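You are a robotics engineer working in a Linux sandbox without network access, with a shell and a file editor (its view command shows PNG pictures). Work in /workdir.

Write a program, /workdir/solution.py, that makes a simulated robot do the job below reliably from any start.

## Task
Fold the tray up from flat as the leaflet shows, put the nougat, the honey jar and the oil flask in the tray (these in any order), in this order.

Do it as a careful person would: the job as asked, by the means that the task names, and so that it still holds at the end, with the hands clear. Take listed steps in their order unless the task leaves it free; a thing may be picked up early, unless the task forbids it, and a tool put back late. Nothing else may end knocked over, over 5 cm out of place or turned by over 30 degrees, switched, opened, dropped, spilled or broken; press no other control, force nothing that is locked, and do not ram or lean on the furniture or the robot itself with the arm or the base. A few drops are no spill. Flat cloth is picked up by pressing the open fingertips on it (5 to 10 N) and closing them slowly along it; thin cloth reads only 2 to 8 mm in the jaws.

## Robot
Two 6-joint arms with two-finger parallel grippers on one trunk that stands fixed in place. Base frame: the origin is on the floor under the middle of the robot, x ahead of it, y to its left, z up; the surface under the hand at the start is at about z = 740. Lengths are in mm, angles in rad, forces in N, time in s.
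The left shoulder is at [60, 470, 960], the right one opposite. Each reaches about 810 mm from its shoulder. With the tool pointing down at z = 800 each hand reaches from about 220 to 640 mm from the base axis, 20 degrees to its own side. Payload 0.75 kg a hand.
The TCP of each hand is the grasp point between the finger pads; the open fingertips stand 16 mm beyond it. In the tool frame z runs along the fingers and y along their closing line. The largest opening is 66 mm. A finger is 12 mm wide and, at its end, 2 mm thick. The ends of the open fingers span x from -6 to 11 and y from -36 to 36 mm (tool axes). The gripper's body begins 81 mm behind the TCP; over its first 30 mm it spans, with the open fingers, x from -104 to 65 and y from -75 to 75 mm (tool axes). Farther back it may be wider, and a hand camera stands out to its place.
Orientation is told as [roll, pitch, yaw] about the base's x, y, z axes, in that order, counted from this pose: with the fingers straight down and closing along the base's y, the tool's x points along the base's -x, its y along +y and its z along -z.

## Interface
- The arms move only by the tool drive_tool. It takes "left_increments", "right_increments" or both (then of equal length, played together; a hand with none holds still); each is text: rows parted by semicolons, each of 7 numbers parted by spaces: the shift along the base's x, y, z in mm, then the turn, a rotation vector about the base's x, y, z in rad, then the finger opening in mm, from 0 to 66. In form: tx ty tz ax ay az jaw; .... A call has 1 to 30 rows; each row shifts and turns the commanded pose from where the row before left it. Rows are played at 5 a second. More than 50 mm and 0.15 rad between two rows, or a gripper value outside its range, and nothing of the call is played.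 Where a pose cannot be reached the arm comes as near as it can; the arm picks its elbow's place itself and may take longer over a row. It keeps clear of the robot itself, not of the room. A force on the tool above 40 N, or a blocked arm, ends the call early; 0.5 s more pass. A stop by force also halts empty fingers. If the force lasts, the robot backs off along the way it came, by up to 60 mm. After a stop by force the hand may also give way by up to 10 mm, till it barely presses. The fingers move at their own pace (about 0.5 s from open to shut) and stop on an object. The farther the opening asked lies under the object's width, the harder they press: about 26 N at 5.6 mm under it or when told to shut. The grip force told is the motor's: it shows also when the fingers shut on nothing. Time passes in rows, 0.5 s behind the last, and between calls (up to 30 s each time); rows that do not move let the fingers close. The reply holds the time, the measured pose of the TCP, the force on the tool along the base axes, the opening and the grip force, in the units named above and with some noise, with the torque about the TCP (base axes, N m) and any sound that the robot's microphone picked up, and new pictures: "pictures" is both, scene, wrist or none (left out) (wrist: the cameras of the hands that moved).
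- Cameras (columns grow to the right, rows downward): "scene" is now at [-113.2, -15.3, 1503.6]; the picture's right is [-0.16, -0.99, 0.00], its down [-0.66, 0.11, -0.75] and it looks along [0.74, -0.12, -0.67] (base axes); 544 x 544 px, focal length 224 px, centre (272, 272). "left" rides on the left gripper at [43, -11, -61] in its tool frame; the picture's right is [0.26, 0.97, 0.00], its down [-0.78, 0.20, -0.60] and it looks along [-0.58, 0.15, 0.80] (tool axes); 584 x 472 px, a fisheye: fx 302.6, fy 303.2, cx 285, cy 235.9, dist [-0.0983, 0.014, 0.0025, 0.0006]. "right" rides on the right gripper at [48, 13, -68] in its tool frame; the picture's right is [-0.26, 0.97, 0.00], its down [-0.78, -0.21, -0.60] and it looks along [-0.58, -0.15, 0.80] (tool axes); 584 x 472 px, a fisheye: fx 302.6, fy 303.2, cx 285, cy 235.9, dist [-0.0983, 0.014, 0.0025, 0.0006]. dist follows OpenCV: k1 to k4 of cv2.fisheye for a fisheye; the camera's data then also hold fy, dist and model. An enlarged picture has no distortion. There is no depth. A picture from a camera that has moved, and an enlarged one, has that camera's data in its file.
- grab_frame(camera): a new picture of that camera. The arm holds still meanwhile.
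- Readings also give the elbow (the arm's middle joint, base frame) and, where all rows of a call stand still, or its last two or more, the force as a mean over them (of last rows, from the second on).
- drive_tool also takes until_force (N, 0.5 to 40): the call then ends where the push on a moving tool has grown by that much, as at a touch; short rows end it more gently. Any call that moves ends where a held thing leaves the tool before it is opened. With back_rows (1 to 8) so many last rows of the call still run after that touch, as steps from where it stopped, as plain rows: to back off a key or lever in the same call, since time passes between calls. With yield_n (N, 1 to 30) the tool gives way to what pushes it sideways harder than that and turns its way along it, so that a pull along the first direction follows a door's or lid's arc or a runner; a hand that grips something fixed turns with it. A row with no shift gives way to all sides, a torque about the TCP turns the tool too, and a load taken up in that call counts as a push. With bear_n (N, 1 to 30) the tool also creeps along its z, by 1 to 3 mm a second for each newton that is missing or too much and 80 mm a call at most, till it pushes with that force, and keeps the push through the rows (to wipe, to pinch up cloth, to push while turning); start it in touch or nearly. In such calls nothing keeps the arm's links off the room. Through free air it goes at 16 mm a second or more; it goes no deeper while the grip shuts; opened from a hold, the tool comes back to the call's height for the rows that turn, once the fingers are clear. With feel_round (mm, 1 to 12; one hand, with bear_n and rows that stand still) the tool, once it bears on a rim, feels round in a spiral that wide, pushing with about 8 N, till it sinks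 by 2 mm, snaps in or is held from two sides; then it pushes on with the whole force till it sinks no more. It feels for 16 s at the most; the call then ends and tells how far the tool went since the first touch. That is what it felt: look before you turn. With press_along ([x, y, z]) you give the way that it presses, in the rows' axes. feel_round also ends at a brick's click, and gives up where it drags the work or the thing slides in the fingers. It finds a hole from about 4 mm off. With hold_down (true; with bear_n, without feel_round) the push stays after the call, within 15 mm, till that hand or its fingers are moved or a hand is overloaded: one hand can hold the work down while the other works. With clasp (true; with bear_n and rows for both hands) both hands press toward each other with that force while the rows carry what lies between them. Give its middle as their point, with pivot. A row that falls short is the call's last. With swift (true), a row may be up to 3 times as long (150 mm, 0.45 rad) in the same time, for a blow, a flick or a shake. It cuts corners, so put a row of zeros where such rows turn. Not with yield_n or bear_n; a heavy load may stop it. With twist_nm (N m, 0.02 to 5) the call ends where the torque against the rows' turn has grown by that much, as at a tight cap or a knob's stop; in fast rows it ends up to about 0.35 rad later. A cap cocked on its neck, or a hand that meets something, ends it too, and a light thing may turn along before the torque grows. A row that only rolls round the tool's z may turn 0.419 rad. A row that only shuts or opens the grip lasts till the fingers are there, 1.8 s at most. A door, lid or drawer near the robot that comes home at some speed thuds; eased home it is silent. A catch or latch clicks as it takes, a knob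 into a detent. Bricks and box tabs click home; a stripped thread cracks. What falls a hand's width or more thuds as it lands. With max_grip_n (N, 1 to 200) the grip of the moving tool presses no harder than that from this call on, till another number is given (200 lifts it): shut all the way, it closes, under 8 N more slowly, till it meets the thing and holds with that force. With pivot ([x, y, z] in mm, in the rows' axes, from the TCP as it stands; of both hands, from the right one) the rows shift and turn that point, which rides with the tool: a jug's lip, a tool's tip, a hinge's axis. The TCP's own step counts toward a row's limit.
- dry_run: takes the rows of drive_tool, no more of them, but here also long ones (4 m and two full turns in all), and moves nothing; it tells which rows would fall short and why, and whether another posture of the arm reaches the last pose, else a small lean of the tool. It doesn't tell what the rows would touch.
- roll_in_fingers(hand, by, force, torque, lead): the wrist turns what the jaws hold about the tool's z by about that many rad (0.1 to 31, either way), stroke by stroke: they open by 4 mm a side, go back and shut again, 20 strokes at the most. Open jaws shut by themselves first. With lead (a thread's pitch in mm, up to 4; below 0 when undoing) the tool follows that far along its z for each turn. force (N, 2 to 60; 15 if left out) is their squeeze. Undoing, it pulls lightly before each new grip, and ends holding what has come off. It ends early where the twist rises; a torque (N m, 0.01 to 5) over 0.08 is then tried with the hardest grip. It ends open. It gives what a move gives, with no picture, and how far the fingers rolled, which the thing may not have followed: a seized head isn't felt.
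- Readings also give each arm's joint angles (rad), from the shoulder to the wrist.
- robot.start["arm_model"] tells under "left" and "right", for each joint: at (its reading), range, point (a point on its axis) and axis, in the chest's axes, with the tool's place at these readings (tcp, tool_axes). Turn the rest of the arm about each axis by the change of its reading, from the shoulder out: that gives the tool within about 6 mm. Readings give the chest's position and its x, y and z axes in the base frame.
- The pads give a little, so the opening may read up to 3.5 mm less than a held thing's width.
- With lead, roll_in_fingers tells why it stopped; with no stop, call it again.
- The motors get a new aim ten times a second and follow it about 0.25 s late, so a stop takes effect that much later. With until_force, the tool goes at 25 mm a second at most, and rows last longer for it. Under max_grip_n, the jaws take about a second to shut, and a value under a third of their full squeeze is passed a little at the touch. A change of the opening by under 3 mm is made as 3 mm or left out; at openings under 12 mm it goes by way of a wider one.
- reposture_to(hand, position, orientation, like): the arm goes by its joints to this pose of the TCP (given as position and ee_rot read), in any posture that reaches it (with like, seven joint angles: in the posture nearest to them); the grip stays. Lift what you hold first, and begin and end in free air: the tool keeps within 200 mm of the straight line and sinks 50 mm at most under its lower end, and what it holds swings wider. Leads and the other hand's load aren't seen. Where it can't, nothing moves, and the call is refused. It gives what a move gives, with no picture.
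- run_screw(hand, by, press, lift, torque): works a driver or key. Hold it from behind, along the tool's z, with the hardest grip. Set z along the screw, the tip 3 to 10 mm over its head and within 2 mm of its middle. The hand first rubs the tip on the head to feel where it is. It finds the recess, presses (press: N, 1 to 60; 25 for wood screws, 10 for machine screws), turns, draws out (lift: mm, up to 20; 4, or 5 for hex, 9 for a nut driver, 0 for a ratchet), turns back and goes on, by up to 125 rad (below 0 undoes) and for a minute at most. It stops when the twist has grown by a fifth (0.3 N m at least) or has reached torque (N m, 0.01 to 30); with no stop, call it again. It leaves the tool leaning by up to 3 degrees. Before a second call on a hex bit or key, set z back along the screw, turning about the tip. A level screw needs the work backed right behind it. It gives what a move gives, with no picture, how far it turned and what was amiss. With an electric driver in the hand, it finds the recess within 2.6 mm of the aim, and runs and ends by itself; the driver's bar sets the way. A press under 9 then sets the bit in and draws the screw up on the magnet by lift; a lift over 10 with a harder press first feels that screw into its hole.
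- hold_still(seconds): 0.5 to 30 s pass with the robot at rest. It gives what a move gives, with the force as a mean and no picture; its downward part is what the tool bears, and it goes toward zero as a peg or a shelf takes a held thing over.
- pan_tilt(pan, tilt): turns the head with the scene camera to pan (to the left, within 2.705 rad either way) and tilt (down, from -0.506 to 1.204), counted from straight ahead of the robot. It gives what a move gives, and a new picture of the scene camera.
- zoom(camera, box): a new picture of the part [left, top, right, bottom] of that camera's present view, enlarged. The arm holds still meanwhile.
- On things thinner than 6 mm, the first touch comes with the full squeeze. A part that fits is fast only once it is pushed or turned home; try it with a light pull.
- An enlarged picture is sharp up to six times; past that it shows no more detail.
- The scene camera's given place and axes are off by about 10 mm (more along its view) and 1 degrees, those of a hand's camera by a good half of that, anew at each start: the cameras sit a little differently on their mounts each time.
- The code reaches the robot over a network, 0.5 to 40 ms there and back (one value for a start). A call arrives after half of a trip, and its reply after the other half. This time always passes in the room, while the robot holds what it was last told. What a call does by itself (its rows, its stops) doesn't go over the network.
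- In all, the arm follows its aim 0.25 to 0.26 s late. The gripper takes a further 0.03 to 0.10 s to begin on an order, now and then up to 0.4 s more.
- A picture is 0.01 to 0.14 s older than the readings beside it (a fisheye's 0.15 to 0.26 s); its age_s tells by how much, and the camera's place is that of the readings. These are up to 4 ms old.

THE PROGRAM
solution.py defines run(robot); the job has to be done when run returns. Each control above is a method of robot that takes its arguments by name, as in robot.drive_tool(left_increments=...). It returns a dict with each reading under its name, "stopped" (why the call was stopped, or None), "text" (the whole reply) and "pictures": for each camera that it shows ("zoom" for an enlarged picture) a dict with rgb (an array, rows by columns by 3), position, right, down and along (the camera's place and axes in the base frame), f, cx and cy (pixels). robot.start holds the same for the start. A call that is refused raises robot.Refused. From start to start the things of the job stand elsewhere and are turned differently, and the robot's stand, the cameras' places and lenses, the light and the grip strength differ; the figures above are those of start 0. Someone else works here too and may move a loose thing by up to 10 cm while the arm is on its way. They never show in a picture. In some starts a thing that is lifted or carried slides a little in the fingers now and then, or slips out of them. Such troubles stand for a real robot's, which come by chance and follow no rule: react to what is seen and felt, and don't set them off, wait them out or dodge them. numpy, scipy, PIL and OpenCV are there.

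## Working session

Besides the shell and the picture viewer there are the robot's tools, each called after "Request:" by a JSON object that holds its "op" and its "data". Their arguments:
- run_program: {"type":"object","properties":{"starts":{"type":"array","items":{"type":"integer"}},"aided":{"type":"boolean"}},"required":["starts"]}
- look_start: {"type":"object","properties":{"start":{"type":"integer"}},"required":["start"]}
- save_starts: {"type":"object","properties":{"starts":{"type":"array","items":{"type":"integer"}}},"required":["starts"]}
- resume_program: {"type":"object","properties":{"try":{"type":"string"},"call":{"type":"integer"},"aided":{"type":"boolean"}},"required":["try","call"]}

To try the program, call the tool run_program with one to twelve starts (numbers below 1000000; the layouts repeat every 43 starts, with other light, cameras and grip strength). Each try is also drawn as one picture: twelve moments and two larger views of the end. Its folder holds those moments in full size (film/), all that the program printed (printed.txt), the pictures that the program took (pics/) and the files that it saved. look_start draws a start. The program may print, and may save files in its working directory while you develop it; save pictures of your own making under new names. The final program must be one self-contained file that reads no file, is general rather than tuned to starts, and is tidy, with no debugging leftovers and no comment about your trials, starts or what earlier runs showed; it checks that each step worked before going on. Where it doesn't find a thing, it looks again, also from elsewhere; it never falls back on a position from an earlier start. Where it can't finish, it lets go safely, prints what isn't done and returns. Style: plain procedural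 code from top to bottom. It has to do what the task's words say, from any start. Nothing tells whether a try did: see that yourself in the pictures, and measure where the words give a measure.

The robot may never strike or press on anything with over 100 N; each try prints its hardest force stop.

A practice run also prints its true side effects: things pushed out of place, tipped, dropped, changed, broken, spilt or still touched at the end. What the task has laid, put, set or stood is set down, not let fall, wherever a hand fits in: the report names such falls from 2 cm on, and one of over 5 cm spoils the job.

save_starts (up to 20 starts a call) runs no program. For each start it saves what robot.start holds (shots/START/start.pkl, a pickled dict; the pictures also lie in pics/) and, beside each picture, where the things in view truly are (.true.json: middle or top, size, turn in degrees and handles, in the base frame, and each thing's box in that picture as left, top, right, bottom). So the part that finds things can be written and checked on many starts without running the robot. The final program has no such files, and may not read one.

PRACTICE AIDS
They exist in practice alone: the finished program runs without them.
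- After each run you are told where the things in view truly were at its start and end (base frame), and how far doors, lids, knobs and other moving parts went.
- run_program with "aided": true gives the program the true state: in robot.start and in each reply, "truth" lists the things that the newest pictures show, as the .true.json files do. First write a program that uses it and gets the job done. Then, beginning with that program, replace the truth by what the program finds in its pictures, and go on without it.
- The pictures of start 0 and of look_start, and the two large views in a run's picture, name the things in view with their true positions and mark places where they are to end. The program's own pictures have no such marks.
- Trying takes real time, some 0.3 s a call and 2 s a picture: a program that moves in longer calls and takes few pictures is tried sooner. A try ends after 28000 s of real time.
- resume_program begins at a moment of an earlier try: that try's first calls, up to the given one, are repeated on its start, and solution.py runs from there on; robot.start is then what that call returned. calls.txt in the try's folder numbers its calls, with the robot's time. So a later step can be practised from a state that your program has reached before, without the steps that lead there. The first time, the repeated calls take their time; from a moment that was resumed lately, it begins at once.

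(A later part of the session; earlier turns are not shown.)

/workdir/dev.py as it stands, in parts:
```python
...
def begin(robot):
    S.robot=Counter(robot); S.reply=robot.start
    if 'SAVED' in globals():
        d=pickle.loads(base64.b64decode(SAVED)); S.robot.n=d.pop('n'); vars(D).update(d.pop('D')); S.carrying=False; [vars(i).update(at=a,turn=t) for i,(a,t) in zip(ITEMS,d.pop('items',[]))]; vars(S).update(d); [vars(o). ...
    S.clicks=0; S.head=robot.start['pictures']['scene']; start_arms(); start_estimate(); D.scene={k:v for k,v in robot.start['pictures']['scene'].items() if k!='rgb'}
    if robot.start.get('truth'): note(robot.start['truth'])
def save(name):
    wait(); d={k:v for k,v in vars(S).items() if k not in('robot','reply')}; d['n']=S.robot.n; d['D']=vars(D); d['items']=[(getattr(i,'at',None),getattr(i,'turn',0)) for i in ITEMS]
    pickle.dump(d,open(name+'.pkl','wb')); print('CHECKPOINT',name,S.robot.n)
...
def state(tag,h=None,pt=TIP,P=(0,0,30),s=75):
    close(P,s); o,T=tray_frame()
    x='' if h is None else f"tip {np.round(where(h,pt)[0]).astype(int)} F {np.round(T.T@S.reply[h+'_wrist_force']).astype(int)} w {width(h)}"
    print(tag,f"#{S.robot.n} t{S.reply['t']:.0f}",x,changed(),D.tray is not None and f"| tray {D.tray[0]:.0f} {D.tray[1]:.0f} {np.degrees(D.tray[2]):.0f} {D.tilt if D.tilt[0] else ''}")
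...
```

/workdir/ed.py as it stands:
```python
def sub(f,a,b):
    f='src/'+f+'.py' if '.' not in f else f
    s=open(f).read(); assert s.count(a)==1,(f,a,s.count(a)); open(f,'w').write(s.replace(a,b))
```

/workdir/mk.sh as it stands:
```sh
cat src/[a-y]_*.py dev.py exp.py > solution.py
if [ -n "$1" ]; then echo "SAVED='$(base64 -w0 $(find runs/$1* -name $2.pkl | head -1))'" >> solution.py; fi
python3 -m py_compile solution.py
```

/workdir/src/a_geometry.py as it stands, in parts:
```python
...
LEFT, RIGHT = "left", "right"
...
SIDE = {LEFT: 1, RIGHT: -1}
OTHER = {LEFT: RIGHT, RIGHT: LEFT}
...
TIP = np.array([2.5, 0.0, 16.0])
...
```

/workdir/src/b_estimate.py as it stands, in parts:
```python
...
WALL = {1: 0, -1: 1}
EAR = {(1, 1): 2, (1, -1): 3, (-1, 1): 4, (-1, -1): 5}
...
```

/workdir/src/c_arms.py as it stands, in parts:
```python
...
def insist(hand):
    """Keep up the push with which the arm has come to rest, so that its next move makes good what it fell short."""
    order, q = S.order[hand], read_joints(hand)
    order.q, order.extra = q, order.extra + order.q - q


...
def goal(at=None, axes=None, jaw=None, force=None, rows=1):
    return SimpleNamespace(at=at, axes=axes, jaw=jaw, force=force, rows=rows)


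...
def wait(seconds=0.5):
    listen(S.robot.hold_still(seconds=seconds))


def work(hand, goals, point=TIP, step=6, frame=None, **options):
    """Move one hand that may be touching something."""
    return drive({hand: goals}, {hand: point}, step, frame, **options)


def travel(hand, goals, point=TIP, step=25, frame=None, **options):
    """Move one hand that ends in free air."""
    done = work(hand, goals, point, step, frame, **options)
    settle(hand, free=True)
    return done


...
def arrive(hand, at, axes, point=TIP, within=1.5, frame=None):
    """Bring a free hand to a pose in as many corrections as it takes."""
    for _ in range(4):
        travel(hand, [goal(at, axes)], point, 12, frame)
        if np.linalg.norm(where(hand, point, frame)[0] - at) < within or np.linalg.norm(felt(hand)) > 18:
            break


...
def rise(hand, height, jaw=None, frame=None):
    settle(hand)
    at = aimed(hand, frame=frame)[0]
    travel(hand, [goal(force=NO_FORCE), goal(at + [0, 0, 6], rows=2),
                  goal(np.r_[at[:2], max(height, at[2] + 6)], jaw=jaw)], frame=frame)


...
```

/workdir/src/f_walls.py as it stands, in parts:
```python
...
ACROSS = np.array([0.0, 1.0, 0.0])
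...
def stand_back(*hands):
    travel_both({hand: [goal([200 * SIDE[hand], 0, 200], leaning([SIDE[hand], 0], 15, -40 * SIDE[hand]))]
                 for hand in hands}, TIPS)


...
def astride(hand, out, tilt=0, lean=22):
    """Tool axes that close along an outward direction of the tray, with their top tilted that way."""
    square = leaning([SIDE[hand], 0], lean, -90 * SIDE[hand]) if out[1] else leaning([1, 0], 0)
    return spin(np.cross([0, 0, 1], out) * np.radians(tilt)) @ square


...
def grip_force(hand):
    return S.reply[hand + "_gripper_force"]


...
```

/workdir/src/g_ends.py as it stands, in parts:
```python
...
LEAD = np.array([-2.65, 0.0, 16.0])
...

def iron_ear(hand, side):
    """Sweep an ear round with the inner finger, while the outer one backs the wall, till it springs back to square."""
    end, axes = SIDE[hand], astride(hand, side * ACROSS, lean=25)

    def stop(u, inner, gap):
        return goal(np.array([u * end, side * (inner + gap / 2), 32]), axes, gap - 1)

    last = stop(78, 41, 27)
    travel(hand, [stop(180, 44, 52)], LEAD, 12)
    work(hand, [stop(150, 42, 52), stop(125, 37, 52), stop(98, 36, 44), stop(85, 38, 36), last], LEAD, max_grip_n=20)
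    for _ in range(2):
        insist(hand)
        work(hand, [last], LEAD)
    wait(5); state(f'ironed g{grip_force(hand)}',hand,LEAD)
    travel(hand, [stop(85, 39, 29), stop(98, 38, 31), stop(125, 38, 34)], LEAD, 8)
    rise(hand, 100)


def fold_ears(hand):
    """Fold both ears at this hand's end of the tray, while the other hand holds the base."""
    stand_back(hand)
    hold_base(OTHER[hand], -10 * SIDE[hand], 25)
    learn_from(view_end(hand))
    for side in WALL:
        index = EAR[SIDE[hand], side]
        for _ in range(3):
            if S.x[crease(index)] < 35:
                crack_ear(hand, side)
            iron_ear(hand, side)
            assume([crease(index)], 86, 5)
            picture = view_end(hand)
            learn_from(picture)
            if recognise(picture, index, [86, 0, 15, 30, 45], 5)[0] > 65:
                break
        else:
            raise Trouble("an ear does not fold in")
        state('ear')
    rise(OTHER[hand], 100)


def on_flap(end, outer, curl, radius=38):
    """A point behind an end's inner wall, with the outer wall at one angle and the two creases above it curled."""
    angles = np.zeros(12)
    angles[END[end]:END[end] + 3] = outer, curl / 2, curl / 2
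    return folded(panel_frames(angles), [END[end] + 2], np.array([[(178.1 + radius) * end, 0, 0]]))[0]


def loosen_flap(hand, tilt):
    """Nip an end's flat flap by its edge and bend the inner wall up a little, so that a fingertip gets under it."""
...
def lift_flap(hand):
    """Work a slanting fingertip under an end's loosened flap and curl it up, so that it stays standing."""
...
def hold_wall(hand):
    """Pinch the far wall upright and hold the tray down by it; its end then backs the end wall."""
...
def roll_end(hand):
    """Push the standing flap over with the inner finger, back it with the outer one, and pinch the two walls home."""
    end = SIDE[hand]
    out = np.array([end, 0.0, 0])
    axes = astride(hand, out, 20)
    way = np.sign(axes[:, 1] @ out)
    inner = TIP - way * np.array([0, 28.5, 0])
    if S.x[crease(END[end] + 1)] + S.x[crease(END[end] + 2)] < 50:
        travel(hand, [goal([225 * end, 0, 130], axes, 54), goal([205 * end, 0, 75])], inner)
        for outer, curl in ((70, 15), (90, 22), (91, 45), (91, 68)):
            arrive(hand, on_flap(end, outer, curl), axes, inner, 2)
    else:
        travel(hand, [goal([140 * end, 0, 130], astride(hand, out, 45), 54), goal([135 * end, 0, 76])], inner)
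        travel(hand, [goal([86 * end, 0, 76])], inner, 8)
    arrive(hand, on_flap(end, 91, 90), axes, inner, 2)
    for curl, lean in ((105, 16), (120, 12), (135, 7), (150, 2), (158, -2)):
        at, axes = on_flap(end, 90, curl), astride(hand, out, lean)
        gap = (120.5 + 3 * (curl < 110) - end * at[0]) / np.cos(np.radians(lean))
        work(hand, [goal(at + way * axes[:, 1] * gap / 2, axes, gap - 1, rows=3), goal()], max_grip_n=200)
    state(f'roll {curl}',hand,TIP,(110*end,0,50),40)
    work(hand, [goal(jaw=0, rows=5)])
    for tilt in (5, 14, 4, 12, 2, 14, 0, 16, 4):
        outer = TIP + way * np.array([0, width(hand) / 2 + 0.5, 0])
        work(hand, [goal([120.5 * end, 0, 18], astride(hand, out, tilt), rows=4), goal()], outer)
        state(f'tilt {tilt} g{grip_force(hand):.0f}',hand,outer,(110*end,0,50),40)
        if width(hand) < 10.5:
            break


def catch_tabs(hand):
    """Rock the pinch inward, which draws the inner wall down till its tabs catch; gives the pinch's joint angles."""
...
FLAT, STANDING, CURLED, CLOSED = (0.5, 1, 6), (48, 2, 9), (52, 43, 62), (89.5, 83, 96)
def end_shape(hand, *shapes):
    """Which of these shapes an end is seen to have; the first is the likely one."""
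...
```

```bash
cd /workdir && python3 - <<'E'
exec(open('/workdir/ed.py').read())
s=open('src/g_ends.py').read()
a=s.index('def iron_ear'); b=s.index('def fold_ears')
s=s[:a]+'''def iron_ear(hand, side):
    """Sweep an ear round with the inner finger, while the outer one backs the wall, till it springs back to square."""
    end, axes = SIDE[hand], astride(hand, side * ACROSS, lean=25)

    def stop(u, inner, gap, newtons=0):
        return goal(np.array([u * end, side * (inner + gap / 2), 32]), axes, gap - 1, np.array([-newtons * end, 0, 0]))

    travel(hand, [stop(180, 44, 52)], LEAD, 12)
    work(hand, [stop(150, 40, 52), stop(135, 35, 52, 2)], LEAD, max_grip_n=20)
    for u, inner, gap in ((122, 34, 52), (110, 34, 48), (98, 36, 44), (86, 38, 36), (79, 41, 27), (79, 41, 27)):
        work(hand, [stop(u, inner, gap, 2)], LEAD)
        insist(hand)
    wait(5); state(f'ironed g{grip_force(hand)}',hand,LEAD)
    travel(hand, [stop(87, 39, 29), stop(98, 38, 31), stop(125, 38, 34)], LEAD, 8)
    rise(hand, 100)


'''+s[b:]
s=s.replace('''    for side in WALL:
        index = EAR''','''    for side in (-1, 1):
        index = EAR''').replace('[86, 0, 15, 30, 45], 5)[0] > 65','[86, 0, 15, 30, 45, 62], 5)[0] > 76')
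s=s.replace('''            arrive(hand, on_flap(end, outer, curl), axes, inner, 2)''','''            arrive(hand, on_flap(end, outer, curl, 22), axes, inner, 2)''')
s=s.replace('''        travel(hand, [goal([86 * end, 0, 76])], inner, 8)
    arrive(hand, on_flap(end, 91, 90), axes, inner, 2)
    for curl, lean in ((105, 16), (120, 12), (135, 7), (150, 2), (158, -2)):
        at, axes = on_flap(end, 90, curl), astride(hand, out, lean)
''','''        travel(hand, [goal([96 * end, 0, 74])], inner, 8)
    arrive(hand, on_flap(end, 91, 90, 20), axes, inner, 2)
    state(f'roll 90',hand,inner,(110*end,0,50),40)
    for curl, radius, lean in ((105, 22, 16), (120, 26, 12), (135, 31, 7), (150, 37, 2), (158, 41, -2)):
        at, axes = on_flap(end, 90, curl, radius), astride(hand, out, lean)
''')
s=s.replace('''max_grip_n=200)
    state(f'roll {curl}',hand,TIP''','''max_grip_n=200)
        state(f'roll {curl}',hand,TIP''')
open('src/g_ends.py','w').write(s)
E
cp exp.py exp_full.py
cat > exp.py <<'E'
def run(robot):
    begin(robot); hand=LEFT
    stand_back(hand); hold_wall(OTHER[hand])
    loosen_flap(hand,2.7); lift_flap(hand); end_shape(hand,STANDING,FLAT); save('flap')
    roll_end(hand); catch_tabs(hand); state('end')
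E
sh mk.sh 061_start3 ears
```

```text
(no output)
```

Request:
{"op": "resume_program", "data": {"try": "runs/061_start3", "call": 441, "aided": true}}

```text
start 3: the program ran to its end; ended at 731 s after 128 calls; force stops 0; side effects: wg tray front is still touched; picture: runs/062_start3/film.png
truly, at the start (base frame, mm): tray middle [253.0, -65.0, 741.0], turned 77.0 degrees; nougat middle [493.0, 203.0, 756.0], turned -52.0 degrees; tray inside top [249.0, -64.0, 743.0], turned 77.0 degrees; honey jar middle [410.0, 292.0, 772.0], turned -95.0 degrees; oil flask middle [276.0, -322.0, 803.0], turned 158.0 degrees; tray left front ear middle [310.0, -227.0, 741.0], turned to 0.0 degrees (shut 90.0, open 0.0); tray right inner wall middle [298.0, 134.0, 741.0], turned to 0.0 degrees (shut 90.0, open 0.0); tray right wall top middle [292.0, 105.0, 741.0], turned to 0.0 degrees (shut 90.0, open 0.0); tray right outer wall middle [285.0, 76.0, 741.0], turned to 0.0 degrees (shut 90.0, open 0.0); tray right front ear middle [374.0, 55.0, 741.0], turned to 0.0 degrees (shut 90.0, open 0.0); tray front wall middle [343.0, -86.0, 741.0], turned to 0.0 degrees (shut 90.0, open 0.0); tray left outer wall middle [220.0, -207.0, 741.0], turned to 0.0 degrees (shut 90.0, open 0.0); tray right back ear middle [195.0, 96.0, 741.0], turned to 0.0 degrees (shut 90.0, open 0.0); tray left wall top middle [214.0, -236.0, 741.0], turned to 0.0 degrees (shut 90.0, open 0.0); tray left inner wall middle [207.0, -264.0, 741.0], turned to 0.0 degrees (shut 90.0, open 0.0); tray back wall middle [162.0, -45.0, 741.0], turned to 0.0 degrees (shut 90.0, open 0.0)
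truly, at the end (base frame, mm): tray middle [380.0, -4.0, 742.0], turned 90.0 degrees; nougat middle [566.0, 495.0, 756.0], turned -3.0 degrees; tray inside top [376.0, -4.0, 743.0], turned 90.0 degrees; honey jar middle [406.0, 494.0, 772.0], turned -66.0 degrees; oil flask middle [336.0, -490.0, 803.0], turned 127.0 degrees; tray front wall middle [446.0, -4.0, 768.0], turned to 91.5 degrees (shut 90.0, open 0.0); tray right inner wall middle [380.0, 121.0, 798.0], turned to 66.7 degrees (shut 90.0, open 0.0); tray right wall top middle [380.0, 146.0, 787.0], turned to 43.6 degrees (shut 90.0, open 0.0); tray left front ear middle [417.0, -122.0, 766.0], turned to 84.6 degrees (shut 90.0, open 0.0); tray right front ear middle [416.0, 111.0, 766.0], turned to 88.4 degrees (shut 90.0, open 0.0); tray right outer wall middle [380.0, 130.0, 762.0], turned to 51.7 degrees (shut 90.0, open 0.0); tray right back ear middle [340.0, 112.0, 770.0], turned to 86.7 degrees (shut 90.0, open 0.0); tray left outer wall middle [381.0, -149.0, 742.0], turned to 0.8 degrees (shut 90.0, open 0.0); tray left back ear middle [341.0, -120.0, 770.0], turned to 88.1 degrees (shut 90.0, open 0.0); tray back wall middle [311.0, -5.0, 768.0], turned to 83.9 degrees (shut 90.0, open 0.0); tray left wall top middle [381.0, -179.0, 742.0], turned to -0.0 degrees (shut 90.0, open 0.0)
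truly, parts that move: tray left front ear turns from 90 (shut) to 0 (open) degrees: 0 at the start, 0 to 145.1 on the way, 84.6 at the end; tray right inner wall turns from 90 (shut) to 0 (open) degrees: 0 at the start, 0 to 112.6 on the way, 66.7 at the end; tray right wall top turns from 90 (shut) to 0 (open) degrees: 0 at the start, 0 to 79 on the way, 43.6 at the end; tray right outer wall turns from 90 (shut) to 0 (open) degrees: 0 at the start, -0.1 to 90.6 on the way, 51.7 at the end; tray right front ear turns from 90 (shut) to 0 (open) degrees: 0 at the start, 0 to 147.4 on the way, 88.4 at the end; tray front wall turns from 90 (shut) to 0 (open) degrees: 0 at the start, 0 to 130.5 on the way, 91.5 at the end; tray left outer wall turns from 90 (shut) to 0 (open) degrees: 0 at the start, 0 to 0.8 on the way, 0.8 at the end; tray right back ear turns from 90 (shut) to 0 (open) degrees: 0 at the start, -13.9 to 149.1 on the way, 86.7 at the end
held #456 t600 tip [-39 -67  30] F [ 1 -1 21] w 2.0 F=90 | tray 381 -5 91 
loose #479 t633  F=91 Li=8 | tray 381 -5 91 
shape [47.  2. 10.] : #494 t663  LF=88 Lo=47 Lt=1 Li=10 | tray 381 -5 92 
CHECKPOINT flap 495
roll 90 #510 t677 tip [93  1 59] F [3 2 4] w 54.4 LN=89 LF=90 Lo=86 Lt=71 Li=22 | tray 381 -5 92 
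roll 105 #512 t679 tip [108   1  49] F [5 2 7] w 32.6 N=84 LN=98 Lo=88 Lt=79 | tray 381 -5 92 
roll 120 #514 t680 tip [105   1  41] F [4 3 6] w 32.6 LN=89 Lo=89 Lt=76 Li=45 | tray 381 -5 92 
  # 515 row 4 (left hand): the held thing left the tool; the commanded pose is now
roll 135 #518 t683 tip [104   2  32] F [-1  0 -1] w 30.8 Lt=77 Li=61 | tray 381 -5 92 
  # 519 row 3 (left hand): the held thing left the tool; the commanded pose is now
roll 150 #522 t687 tip [105  -1  27] F [5 5 4] w 27.6 Lo=88 Lt=76 Li=73 | tray 382 -6 91 
roll 158 #524 t688 tip [107  -1  21] F [5 4 4] w 24.4 Lt=77 Li=81 | tray 382 -6 91 
tilt 5 g20 #527 t691 tip [116  -2  20] F [-9 -9 -2] w 9.0 Lo=90 Lt=67 Li=112 | tray 382 -8 91 
rocked g21 #536 t699 tip [113  -2  13] F [ 6  5 25] w 9.6 Lt=69 Li=111 | tray 382 -8 91 
rocked g22 #551 t714 tip [114  -3  15] F [ 6  8 26] w 9.6  | tray 382 -7 91 
rocked g22 #564 t726 tip [116  -3  12] F [ 7  7 28] w 9.6  | tray 380 -4 90 
end #569 t732  LN=87 LF=88 Lo=52 Lt=44 Li=67 | tray 380 -4 90
```

```bash
cd /workdir; ls; wc -l src/*.py dev.py exp.py exp_full.py; cat mk.sh; cat dev.py; cat exp_full.py; cat exp.py
```

```text
__pycache__
dev.py
ed.py
exp.py
exp_full.py
lg.sh
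mk.sh
mont.py
old
ortho.py
pics
runs
shots
solution.py
src
start0
summ.py
t1.py
t10.py
t11.py
t12.py
t13.py
t2.py
t3.py
t4.py
t5.py
t6.py
t7.py
t8.py
t9.py
tl.py
tmp
  127 src/a_geometry.py
  291 src/b_estimate.py
  243 src/c_arms.py
  112 src/d_survey.py
  110 src/e_items.py
  209 src/f_walls.py
  227 src/g_ends.py
  203 src/h_carry.py
   66 dev.py
    5 exp.py
   15 exp_full.py
 1608 total
cat src/[a-y]_*.py dev.py exp.py > solution.py
if [ -n "$1" ]; then echo "SAVED='$(base64 -w0 $(find runs/$1* -name $2.pkl | head -1))'" >> solution.py; fi
python3 -m py_compile solution.py


import pickle,base64,inspect
np.set_printoptions(precision=1,suppress=True,linewidth=200)
AN=['N','F','LN','LF','RN','RF','Lo','Lt','Li','Ro','Rt','Ri']
L,R=LEFT,RIGHT
def DEBUG(*a): open('log.txt','a').write(str(S.robot.n)+' '+' '.join(map(str,a))+'\n')
class Counter:
    def __init__(s,r): s._r=r; s.n=0; s.start=r.start; s.Refused=r.Refused
    def __getattr__(s,k):
        f=getattr(s._r,k)
        def g(**a):
            out=f(**a); s.n+=1
            pickle.dump((s.n,k,a,{x:y for x,y in out.items() if x not in('pictures','truth')}),open('calls.pkl','ab'))
            if out.get('truth'): note(out['truth'])
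            for line in out['text'].split('\n'):
                if any(w in line.lower() for w in('click','sound','thud','crack','short','heard')): print('  #',s.n,line[:150])
            if out.get('stopped'): print('  #',s.n,out['stopped'][11:85])
            return out
        return g
D=SimpleNamespace(ang=np.zeros(12),tray=None,things={})
def note(truth):
    T={t['name']:t for t in truth}; D.things.update(T)
    if 'tray' in T:
        t=T['tray']; yaw=np.radians(t['yaw']); yaw+=np.pi*(np.sin(yaw)<0); D.tray=np.array([*t['centre'][:2],yaw]); D.tilt=(t['tilt'],t['centre'][2])
    if D.tray is None: return
    for n,t in T.items():
        if 'now' not in t or not n.startswith('tray'): continue
        p=spin([0,0,D.tray[2]]).T@(np.array(t['pivot'])-[*D.tray[:2],740]); e=1 if p[0]>0 else -1; s=1 if p[1]>0 else -1
        D.ang[EAR[e,s] if 'ear' in n else END[e] if 'outer' in n else END[e]+1 if 'top' in n else END[e]+2 if 'inner' in n else WALL[s]]=t['now']
def begin(robot):
    S.robot=Counter(robot); S.reply=robot.start
    if 'SAVED' in globals():
        d=pickle.loads(base64.b64decode(SAVED)); S.robot.n=d.pop('n'); vars(D).update(d.pop('D')); S.carrying=False; [vars(i).update(at=a,turn=t) for i,(a,t) in zip(ITEMS,d.pop('items',[]))]; vars(S).update(d); [vars(o).setdefault('trim',np.zeros(3)) for o in S.order.values()]; return
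    S.clicks=0; S.head=robot.start['pictures']['scene']; start_arms(); start_estimate(); D.scene={k:v for k,v in robot.start['pictures']['scene'].items() if k!='rgb'}
    if robot.start.get('truth'): note(robot.start['truth'])
def save(name):
    wait(); d={k:v for k,v in vars(S).items() if k not in('robot','reply')}; d['n']=S.robot.n; d['D']=vars(D); d['items']=[(getattr(i,'at',None),getattr(i,'turn',0)) for i in ITEMS]
    pickle.dump(d,open(name+'.pkl','wb')); print('CHECKPOINT',name,S.robot.n)
def close(P=(0,0,30),s=75):
    o,T=tray_frame(); u,v=project(D.scene,o+T@np.array(P,float),*stated_camera(D.scene)); S.robot.zoom(camera='scene',box=[int(u-s),int(v-s),int(u+s),int(v+s)])
def angles(a): return ' '.join(f"{n}={x:.0f}" for n,x in zip(AN,a) if abs(x)>1.5)
def changed():
    old=getattr(D,'shown',np.zeros(12)); k=abs(D.ang-old)>.8; D.shown=np.where(k,D.ang,old)
    return ' '.join(f"{n}={x:.0f}" for n,x,c in zip(AN,D.ang,k) if c)
def state(tag,h=None,pt=TIP,P=(0,0,30),s=75):
    close(P,s); o,T=tray_frame()
    x='' if h is None else f"tip {np.round(where(h,pt)[0]).astype(int)} F {np.round(T.T@S.reply[h+'_wrist_force']).astype(int)} w {width(h)}"
    print(tag,f"#{S.robot.n} t{S.reply['t']:.0f}",x,changed(),D.tray is not None and f"| tray {D.tray[0]:.0f} {D.tray[1]:.0f} {np.degrees(D.tray[2]):.0f} {D.tilt if D.tilt[0] else ''}")
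def true_angles(doubt=1): assume(ANGLES,D.ang,doubt)
_drive=drive
def drive(ways,points,step,frame=None,**options):
    want={h:joint_path(h,g,points[h],step,frame) for h,g in ways.items()}
    ok=_drive(ways,points,step,frame,**options); f=lambda a,d=1:' '.join(f'{x:.{d}f}' for x in a); T=(frame or tray_frame())[1]
    fr=[x for x in inspect.stack() if x.function not in('drive','work','travel','travel_both','arrive','press','bear')][0]
    for h,path in want.items():
        q,jaw,F=path[-1]; P,A=pose_at(h,q,points[h],frame); p,a=where(h,points[h],frame); lim=S.arm[h].limits
        bad=[k for k in range(6) if any(x[0][k]<lim[k,0] or x[0][k]>lim[k,1] for x in path)]
        if bad: print('  LIMIT',S.robot.n,fr.function,h,bad)
        open('log.txt','a').write(f"{S.robot.n} {fr.function} {h[0]} n{len(path)} aim {f(P,0)} err {f(p-P)} rot {f(np.degrees(spin_of(a@A.T)))} F {f(T.T@F,0)} {f(T.T@S.order[h].trim,0) if F.any() else ''}| {f(T.T@S.reply[h+'_wrist_force'],0)} jaw {jaw:.0f} {width(h)} {S.reply[h+'_gripper_force']:.0f} {'' if ok else 'STOP'}\n")
    return ok
def handzoom(h,pt,s=50):
    m=S.mount[h]; c=dict(f=302.6,fy=303.2,cx=285,cy=235.9,model='fisheye',dist=[-0.0983,0.014,0.0025,0.0006])
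    u,v=project(c,pt,m[0]+S.x[MOUNT[h]][:3],m[1]); S.robot.zoom(camera=h,box=[int(u-s),int(v-s),int(u+s),int(v+s)])
def items():
    print('ITEMS',*[(n[:3],D.things[n]['centre'],D.things[n].get('tilt')) for n in('nougat','honey jar','oil flask') if n in D.things])
STAGES=[('cal',lambda:(stand_by(*HANDS),find_blank(),learn_mounts(),calibrate(HIGH_LOOKS))),
 ('parked',lambda:(clear_bench(),items())),
 ('slid',lambda:(slide_blank(),state('slid'),calibrate(LOW_LOOKS),clear_bench())),
 ('near',lambda:fold_wall(1,156)),('walls',lambda:fold_wall(-1,130)),
 ('ears',lambda:[fold_ears(h) for h in HANDS]),
 ('left',lambda:(clear_bench(),close_end(LEFT))),('folded',lambda:close_end(RIGHT)),
 ('filled',lambda:(fill_tray(),items()))]
def run(robot):
    begin(robot); names=[n for n,_ in STAGES]
    try:
        for name,f in STAGES[names.index(S.stage)+1 if hasattr(S,'stage') else 0:]:
            f(); S.stage=name; save(name)
            if name==LAST: break
    except Trouble as t: print('TROUBLE',t)
LAST='filled'
def run(robot):
    begin(robot); hand=LEFT
    stand_back(hand); hold_wall(OTHER[hand])
    loosen_flap(hand,2.7); lift_flap(hand); end_shape(hand,STANDING,FLAT); save('flap')
    roll_end(hand); catch_tabs(hand); state('end')
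```

```bash
cd /workdir; cat src/a_geometry.py src/c_arms.py
```

```text
"""Fold a roll-end card tray from its flat blank and stand the nougat, the honey jar and the oil flask in it.

Lengths are in mm. The tray's frame has u along its length (to the robot's left), v across it (toward the robot)
and z up from the table. One running estimate holds the arms' joint offsets, the cameras' mounts, the tray's place
and the angles of its twelve creases; every look at the tray's outline refines it.
"""
import re
from types import SimpleNamespace

import cv2
import numpy as np
from scipy.spatial.transform import Rotation

LEFT, RIGHT = "left", "right"
HANDS = (LEFT, RIGHT)
SIDE = {LEFT: 1, RIGHT: -1}
OTHER = {LEFT: RIGHT, RIGHT: LEFT}
TABLE_Z = 740.0
TABLE = (np.array([0, 0, TABLE_Z]), np.eye(3))
DOWN = np.diag([-1.0, 1.0, -1.0])
OPEN = 66.0
TIP = np.array([2.5, 0.0, 16.0])
CORNER = np.array([7.65, 0.0, 16.0])

S = SimpleNamespace()


class Trouble(Exception):
    """A step did not work and could not be put right."""


# ---------------------------------------------------------------- geometry

def spin(vector):
    angle = np.linalg.norm(vector)
    x, y, z = np.asarray(vector, float) / (angle + 1e-12)
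    k = np.array([[0, -z, y], [z, 0, -x], [-y, x, 0]])
    return np.eye(3) + np.sin(angle) * k + (1 - np.cos(angle)) * k @ k


def spin_of(matrix):
    return Rotation.from_matrix(matrix).as_rotvec()


def about(axis, degrees):
    return spin(np.eye(3)[axis] * np.radians(degrees))


def orthonormal(matrix):
    u, _, v = np.linalg.svd(matrix)
    return u @ v


def unit(vector):
    vector = np.asarray(vector, float)
    return vector / (np.linalg.norm(vector, axis=-1, keepdims=True) + 1e-9)


def project(picture, points, place, axes):
    q = (np.asarray(points, float) - place) @ axes
    if picture.get("model") == "fisheye":
        r = np.hypot(q[..., 0], q[..., 1]) + 1e-9
        angle = np.minimum(np.arctan2(r, q[..., 2]), 2.0)
        scale = angle * np.polyval([*picture["dist"][::-1], 1], angle ** 2) / r
    else:
        scale = 1 / np.maximum(q[..., 2], 1e-3)
    return np.stack([picture["cx"] + picture["f"] * scale * q[..., 0],
                     picture["cy"] + picture.get("fy", picture["f"]) * scale * q[..., 1]], -1)


def sample(image, pixels):
    pixels = np.asarray(pixels, np.float32)
    return cv2.remap(image, pixels[..., 0], pixels[..., 1], cv2.INTER_LINEAR, borderMode=cv2.BORDER_CONSTANT)


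def stated_camera(picture):
    axes = np.array([picture["right"], picture["down"], picture["along"]], float).T
    return np.array(picture["position"], float), orthonormal(axes)


# ---------------------------------------------------------------- the arms' kinematics

JOINTS = [0, 1, 3, 4, 5, 6]


def arm_model(hand):
    told, chest = S.reply["arm_model"][hand], np.array([0, 0, 960.0])
    return SimpleNamespace(at=np.array(told["at"])[JOINTS], points=np.array(told["point"])[JOINTS] + chest,
                           axes=unit(np.array(told["axis"])[JOINTS]), limits=np.array(told["range"])[JOINTS],
                           tcp=np.array(told["tcp"]) + chest, tool=orthonormal(np.array(told["tool_axes"]).T))


def forward(hand, q):
    """The tool's place, its axes and its Jacobian at the joint angles q."""
    arm = S.arm[hand]
    turn, shift, points, axes = np.eye(3), np.zeros(3), [], []
    for point, axis, angle in zip(arm.points, arm.axes, q - arm.at):
        points.append(turn @ point + shift)
        axes.append(turn @ axis)
        step = spin(axis * angle)
        shift, turn = shift + turn @ (point - step @ point), turn @ step
    place = turn @ arm.tcp + shift
    return place, turn @ arm.tool, np.vstack([np.cross(axes, place - np.array(points)).T, np.transpose(axes)])


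def inverse(hand, place, axes, q):
    weight = np.array([1, 1, 1, 200, 200, 200.0])
    for _ in range(30):
        p, r, jacobian = forward(hand, q)
        error = np.r_[place - p, spin_of(axes @ r.T)] * weight
        if np.linalg.norm(error) < 0.01:
            break
        jacobian = jacobian * weight[:, None]
        step = np.linalg.solve(jacobian.T @ jacobian + np.eye(6), jacobian.T @ error)
        q = q + step * min(1, 0.4 / (abs(step).max() + 1e-12))
    return q


def read_pose(hand):
    turn = Rotation.from_euler("xyz", S.reply[hand + "_ee_rot"]).as_matrix()
    return np.array(S.reply[hand + "_position"], float), turn @ DOWN


def read_joints(hand):
    return inverse(hand, *read_pose(hand), np.array(S.reply[hand + "_joint angles"])[JOINTS])




# ---------------------------------------------------------------- moving the arms

DEADBAND = np.array([2.2, 11.0, 6.8, 2.7, 3.2, 2.5]) / 1000
STIFFNESS = np.array([78, 275, 255, 65, 160, 40.0]) * 1000
NO_FORCE = np.zeros(3)
TIPS = {LEFT: TIP, RIGHT: TIP}


def start_arms():
    """An arm's order is the joint angles it is to reach, plus what it takes to beat friction and to press."""
    S.carrying, S.clicks = False, 0
    S.arm = {hand: arm_model(hand) for hand in HANDS}
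    S.order = {hand: SimpleNamespace(q=read_joints(hand), slack=np.zeros(6), load=np.zeros(6), extra=np.zeros(6),
                                     force=NO_FORCE, trim=NO_FORCE, jaw=OPEN) for hand in HANDS}


def settle(hand, free=False):
    """Take the place where the arm has come to rest for its aim."""
    order, q = S.order[hand], read_joints(hand)
    beyond = order.q + order.slack + order.load + order.extra - q
    order.q, order.slack, order.extra = q, np.clip(beyond, -DEADBAND, DEADBAND), np.zeros(6)
    order.load, order.force = (np.zeros(6), NO_FORCE) if free else (beyond - order.slack, order.force)


def insist(hand):
    """Keep up the push with which the arm has come to rest, so that its next move makes good what it fell short."""
    order, q = S.order[hand], read_joints(hand)
    order.q, order.extra = q, order.extra + order.q - q


def pose_at(hand, q, point=TIP, frame=None):
    origin, turn = frame or tray_frame()
    place, axes, _ = forward(hand, q + S.x[OFFSETS[hand]])
    return turn.T @ (place + axes @ point - origin), turn.T @ axes


def where(hand, point=TIP, frame=None):
    return pose_at(hand, read_joints(hand), point, frame)


def aimed(hand, point=TIP, frame=None):
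    return pose_at(hand, S.order[hand].q, point, frame)


def reaches(hand, at, axes, point=TIP, frame=None):
    """Whether the arm takes this pose with room to spare in all its joints."""
    (origin, turn), arm = frame or tray_frame(), S.arm[hand]
    place = origin + turn @ (at - axes @ point)
    q = inverse(hand, place, turn @ axes, arm.at)
    margins = np.minimum(q - arm.limits[:, 0], arm.limits[:, 1] - q) - [0.3, 0.1, 0.1, 0.5, 0.2, 0.3]
    return np.linalg.norm(forward(hand, q)[0] - place) < 1 and margins.min() > 0 and q[2] > 0.6


def within_reach(hand, at, axes):
    """A goal in the air over the tray, drawn toward the hand's shoulder as far as need be."""
    (origin, turn), at = tray_frame(), np.array(at, float)
    shoulder = turn.T @ (S.arm[hand].points[1] - origin)
    for _ in range(20):
        if reaches(hand, at, axes) and (origin + turn @ at)[0] < 520:
            break
        at += 15 * unit((shoulder - at) * [1, 1, 0])
    return goal(at, axes, OPEN)


def goal(at=None, axes=None, jaw=None, force=None, rows=1):
    return SimpleNamespace(at=at, axes=axes, jaw=jaw, force=force, rows=rows)


def joint_path(hand, goals, point, step, frame):
    """For each row on the way through these goals: the joint angles, the opening and the force to press with."""
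    origin, turn = frame or tray_frame()
    order, offsets, path = S.order[hand], S.x[OFFSETS[hand]], []
    (at, axes), jaw, force, q = aimed(hand, point, frame), order.jaw, turn.T @ order.force, order.q
    for target in goals:
        shift = np.zeros(3) if target.at is None else target.at - at
        twist = np.zeros(3) if target.axes is None else spin_of(target.axes @ axes.T)
        gain = np.zeros(3) if target.force is None else target.force - force
        jaw = jaw if target.jaw is None else float(np.clip(target.jaw, 0, OPEN))
        count = int(max(target.rows, np.ceil(np.linalg.norm(shift) / step), np.ceil(np.linalg.norm(twist) / 0.09)))
        for _ in range(count):
            at, axes, force = at + shift / count, spin(twist / count) @ axes, force + gain / count
            q = inverse(hand, origin + turn @ (at - axes @ point), turn @ axes, q + offsets) - offsets
            path.append((q, jaw, turn @ force))
    return path


def increments(hand, path, point):
    order, rows = S.order[hand], []
    place, axes, _ = forward(hand, order.q + order.slack + order.load + order.extra)
    for q, jaw, force in path:
        _, tool, jacobian = forward(hand, q)
        order.slack = np.clip(order.slack + 12 * (q - order.q), -DEADBAND, DEADBAND)
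        order.trim = order.trim * min(1, np.linalg.norm(force) / (np.linalg.norm(order.force) + 1e-6))
        push = force + order.trim
        order.load = jacobian.T @ np.r_[push, np.cross(tool @ point, push)] / STIFFNESS
        order.q, order.jaw, order.force = q, jaw, force
        order.extra = order.extra * (1 if np.linalg.norm(force) > 0.01 else 0.5)
        p, r, _ = forward(hand, q + order.slack + order.load + order.extra)
        rows.append(np.r_[p - place, spin_of(r @ axes.T), jaw])
        place, axes = p, r
    return np.array(rows)


def play(paths, points, options):
    """Send the hands along their paths; tells how many steps were played before a stop, which slackens both hands."""
    rows = {hand: increments(hand, path, points[hand]) for hand, path in paths.items()}
    parts = np.max([np.linalg.norm(r[:, :6].reshape(-1, 2, 3), axis=2) / [45, 0.14] for r in rows.values()], (0, 2))
    parts = parts.astype(int) + 1
    rows = {hand: np.repeat(np.c_[r[:, :6] / parts[:, None], r[:, 6]], parts, 0) for hand, r in rows.items()}
    for first in range(0, parts.sum(), 30):
        texts = {hand + "_increments": "; ".join(" ".join("%.5f" % value for value in row) for row in r[first:first + 30])
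                 for hand, r in rows.items()}
        listen(S.robot.drive_tool(**texts, **options))
        if S.reply["stopped"]:
            for hand, order in S.order.items():
                order.q, order.slack, order.load, order.extra = read_joints(hand), *np.zeros((3, 6))
                order.force = NO_FORCE if hand in paths else order.force
            row = re.search(r"row (\d+)", S.reply["stopped"])
            return np.searchsorted(np.cumsum(parts), first + (int(row[1]) if row else 1))
    return len(parts)


def drive(ways, points, step, frame=None, **options):
    """Play the hands' goals together, past a stop for card that leaves the jaws; tells whether nothing else stopped them."""
    paths = {hand: joint_path(hand, goals, points[hand], step, frame) for hand, goals in ways.items()}
    count, done = max(len(path) for path in paths.values()), 0
    for _ in range(4):
        done += play({hand: (path + path[-1:] * count)[done:count] for hand, path in paths.items()}, points, options)
        S.stopped = S.reply["stopped"] or ""
        for hand in set(HANDS) - set(ways):
            if S.stopped and S.order[hand].force.any():
                play({hand: joint_path(hand, [goal(rows=2)], TIP, step, frame)}, TIPS, {})
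        if S.carrying or "left the tool" not in S.stopped:
            break
    return not S.stopped


def listen(reply):
    S.reply = reply
    S.clicks += reply["text"].lower().count("click")


def wait(seconds=0.5):
    listen(S.robot.hold_still(seconds=seconds))


def work(hand, goals, point=TIP, step=6, frame=None, **options):
    """Move one hand that may be touching something."""
    return drive({hand: goals}, {hand: point}, step, frame, **options)


def travel(hand, goals, point=TIP, step=25, frame=None, **options):
    """Move one hand that ends in free air."""
    done = work(hand, goals, point, step, frame, **options)
    settle(hand, free=True)
    return done


def travel_both(ways, points, step=25, frame=None):
    done = drive(ways, points, step, frame)
    for hand in ways:
        settle(hand, free=True)
    return done


def arrive(hand, at, axes, point=TIP, within=1.5, frame=None):
    """Bring a free hand to a pose in as many corrections as it takes."""
    for _ in range(4):
        travel(hand, [goal(at, axes)], point, 12, frame)
        if np.linalg.norm(where(hand, point, frame)[0] - at) < within or np.linalg.norm(felt(hand)) > 18:
            break


def feel(hand):
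    """Trim the push of a hand that bears on the table by what it reads; tells whether it was about right."""
    order = S.order[hand]
    excess = felt(hand) + order.force
    sideways = excess[:2] * max(0, 1 - 6 / (np.linalg.norm(excess[:2]) + 1e-9))
    order.trim = np.clip(order.trim + np.clip(np.r_[0.5 * sideways, 0.8 * excess[2]], -7, 7), -25, 25)
    return abs(excess[2]) < 2.5 and np.linalg.norm(sideways) < 4


def bear(points, floor=-20):
    for _ in range(5):
        if all([feel(hand) for hand in points]) or any(where(hand)[0][2] < floor for hand in points):
            break
        drive({hand: [goal()] for hand in points}, points, 4)


def press(points, newtons, height=CARD):
    """Set the fingertips, which hover just above the card, down on it and bear on it."""
    drive({hand: [goal(np.r_[aimed(hand, point)[0][:2], height - 1], rows=2), goal(force=[0, 0, -0.3 * newtons])]
           for hand, point in points.items()}, points, 4)
    for hand in points:
        settle(hand)
        S.order[hand].force, S.order[hand].trim = np.array([0, 0, -newtons]), np.array([0, 0, 0.7 * newtons])
    bear(points, height - 8 if height > CARD else -20)


def rise(hand, height, jaw=None, frame=None):
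    settle(hand)
    at = aimed(hand, frame=frame)[0]
    travel(hand, [goal(force=NO_FORCE), goal(at + [0, 0, 6], rows=2),
                  goal(np.r_[at[:2], max(height, at[2] + 6)], jaw=jaw)], frame=frame)


def leaning(toward, degrees, yaw=0):
    """Tool axes in the tray's frame: closing along u, turned by yaw, its top leaning toward a direction."""
    return spin(np.cross([0, 0, 1], unit([*toward, 0])) * np.radians(degrees)) @ about(2, yaw - 90) @ DOWN


def pointing(yaw, lean):
    """Tool axes over the table whose fingers close level and slant from straight down toward a heading."""
    return about(2, yaw) @ about(1, -lean) @ DOWN


def fingertip(axes, toward, gap=OPEN):
    """The low corner of that fingertip which lies farther along a direction."""
    return CORNER + [0, np.sign(axes[:, 1] @ toward) * (gap / 2 + 0.5), 0]


def felt(hand):
    return np.array(S.reply[hand + "_wrist_force"])


def width(hand):
    return S.reply[hand + "_width"]


def photograph(camera):
    wait()
    reply = S.robot.grab_frame(camera=camera)
    S.clicks += reply["text"].lower().count("click")
    picture = dict(reply["pictures"][camera], camera=camera)
    if camera in HANDS:
        picture["joints"] = read_joints(camera)
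    return picture


def look(camera):
    return learn_from(photograph(camera))
```

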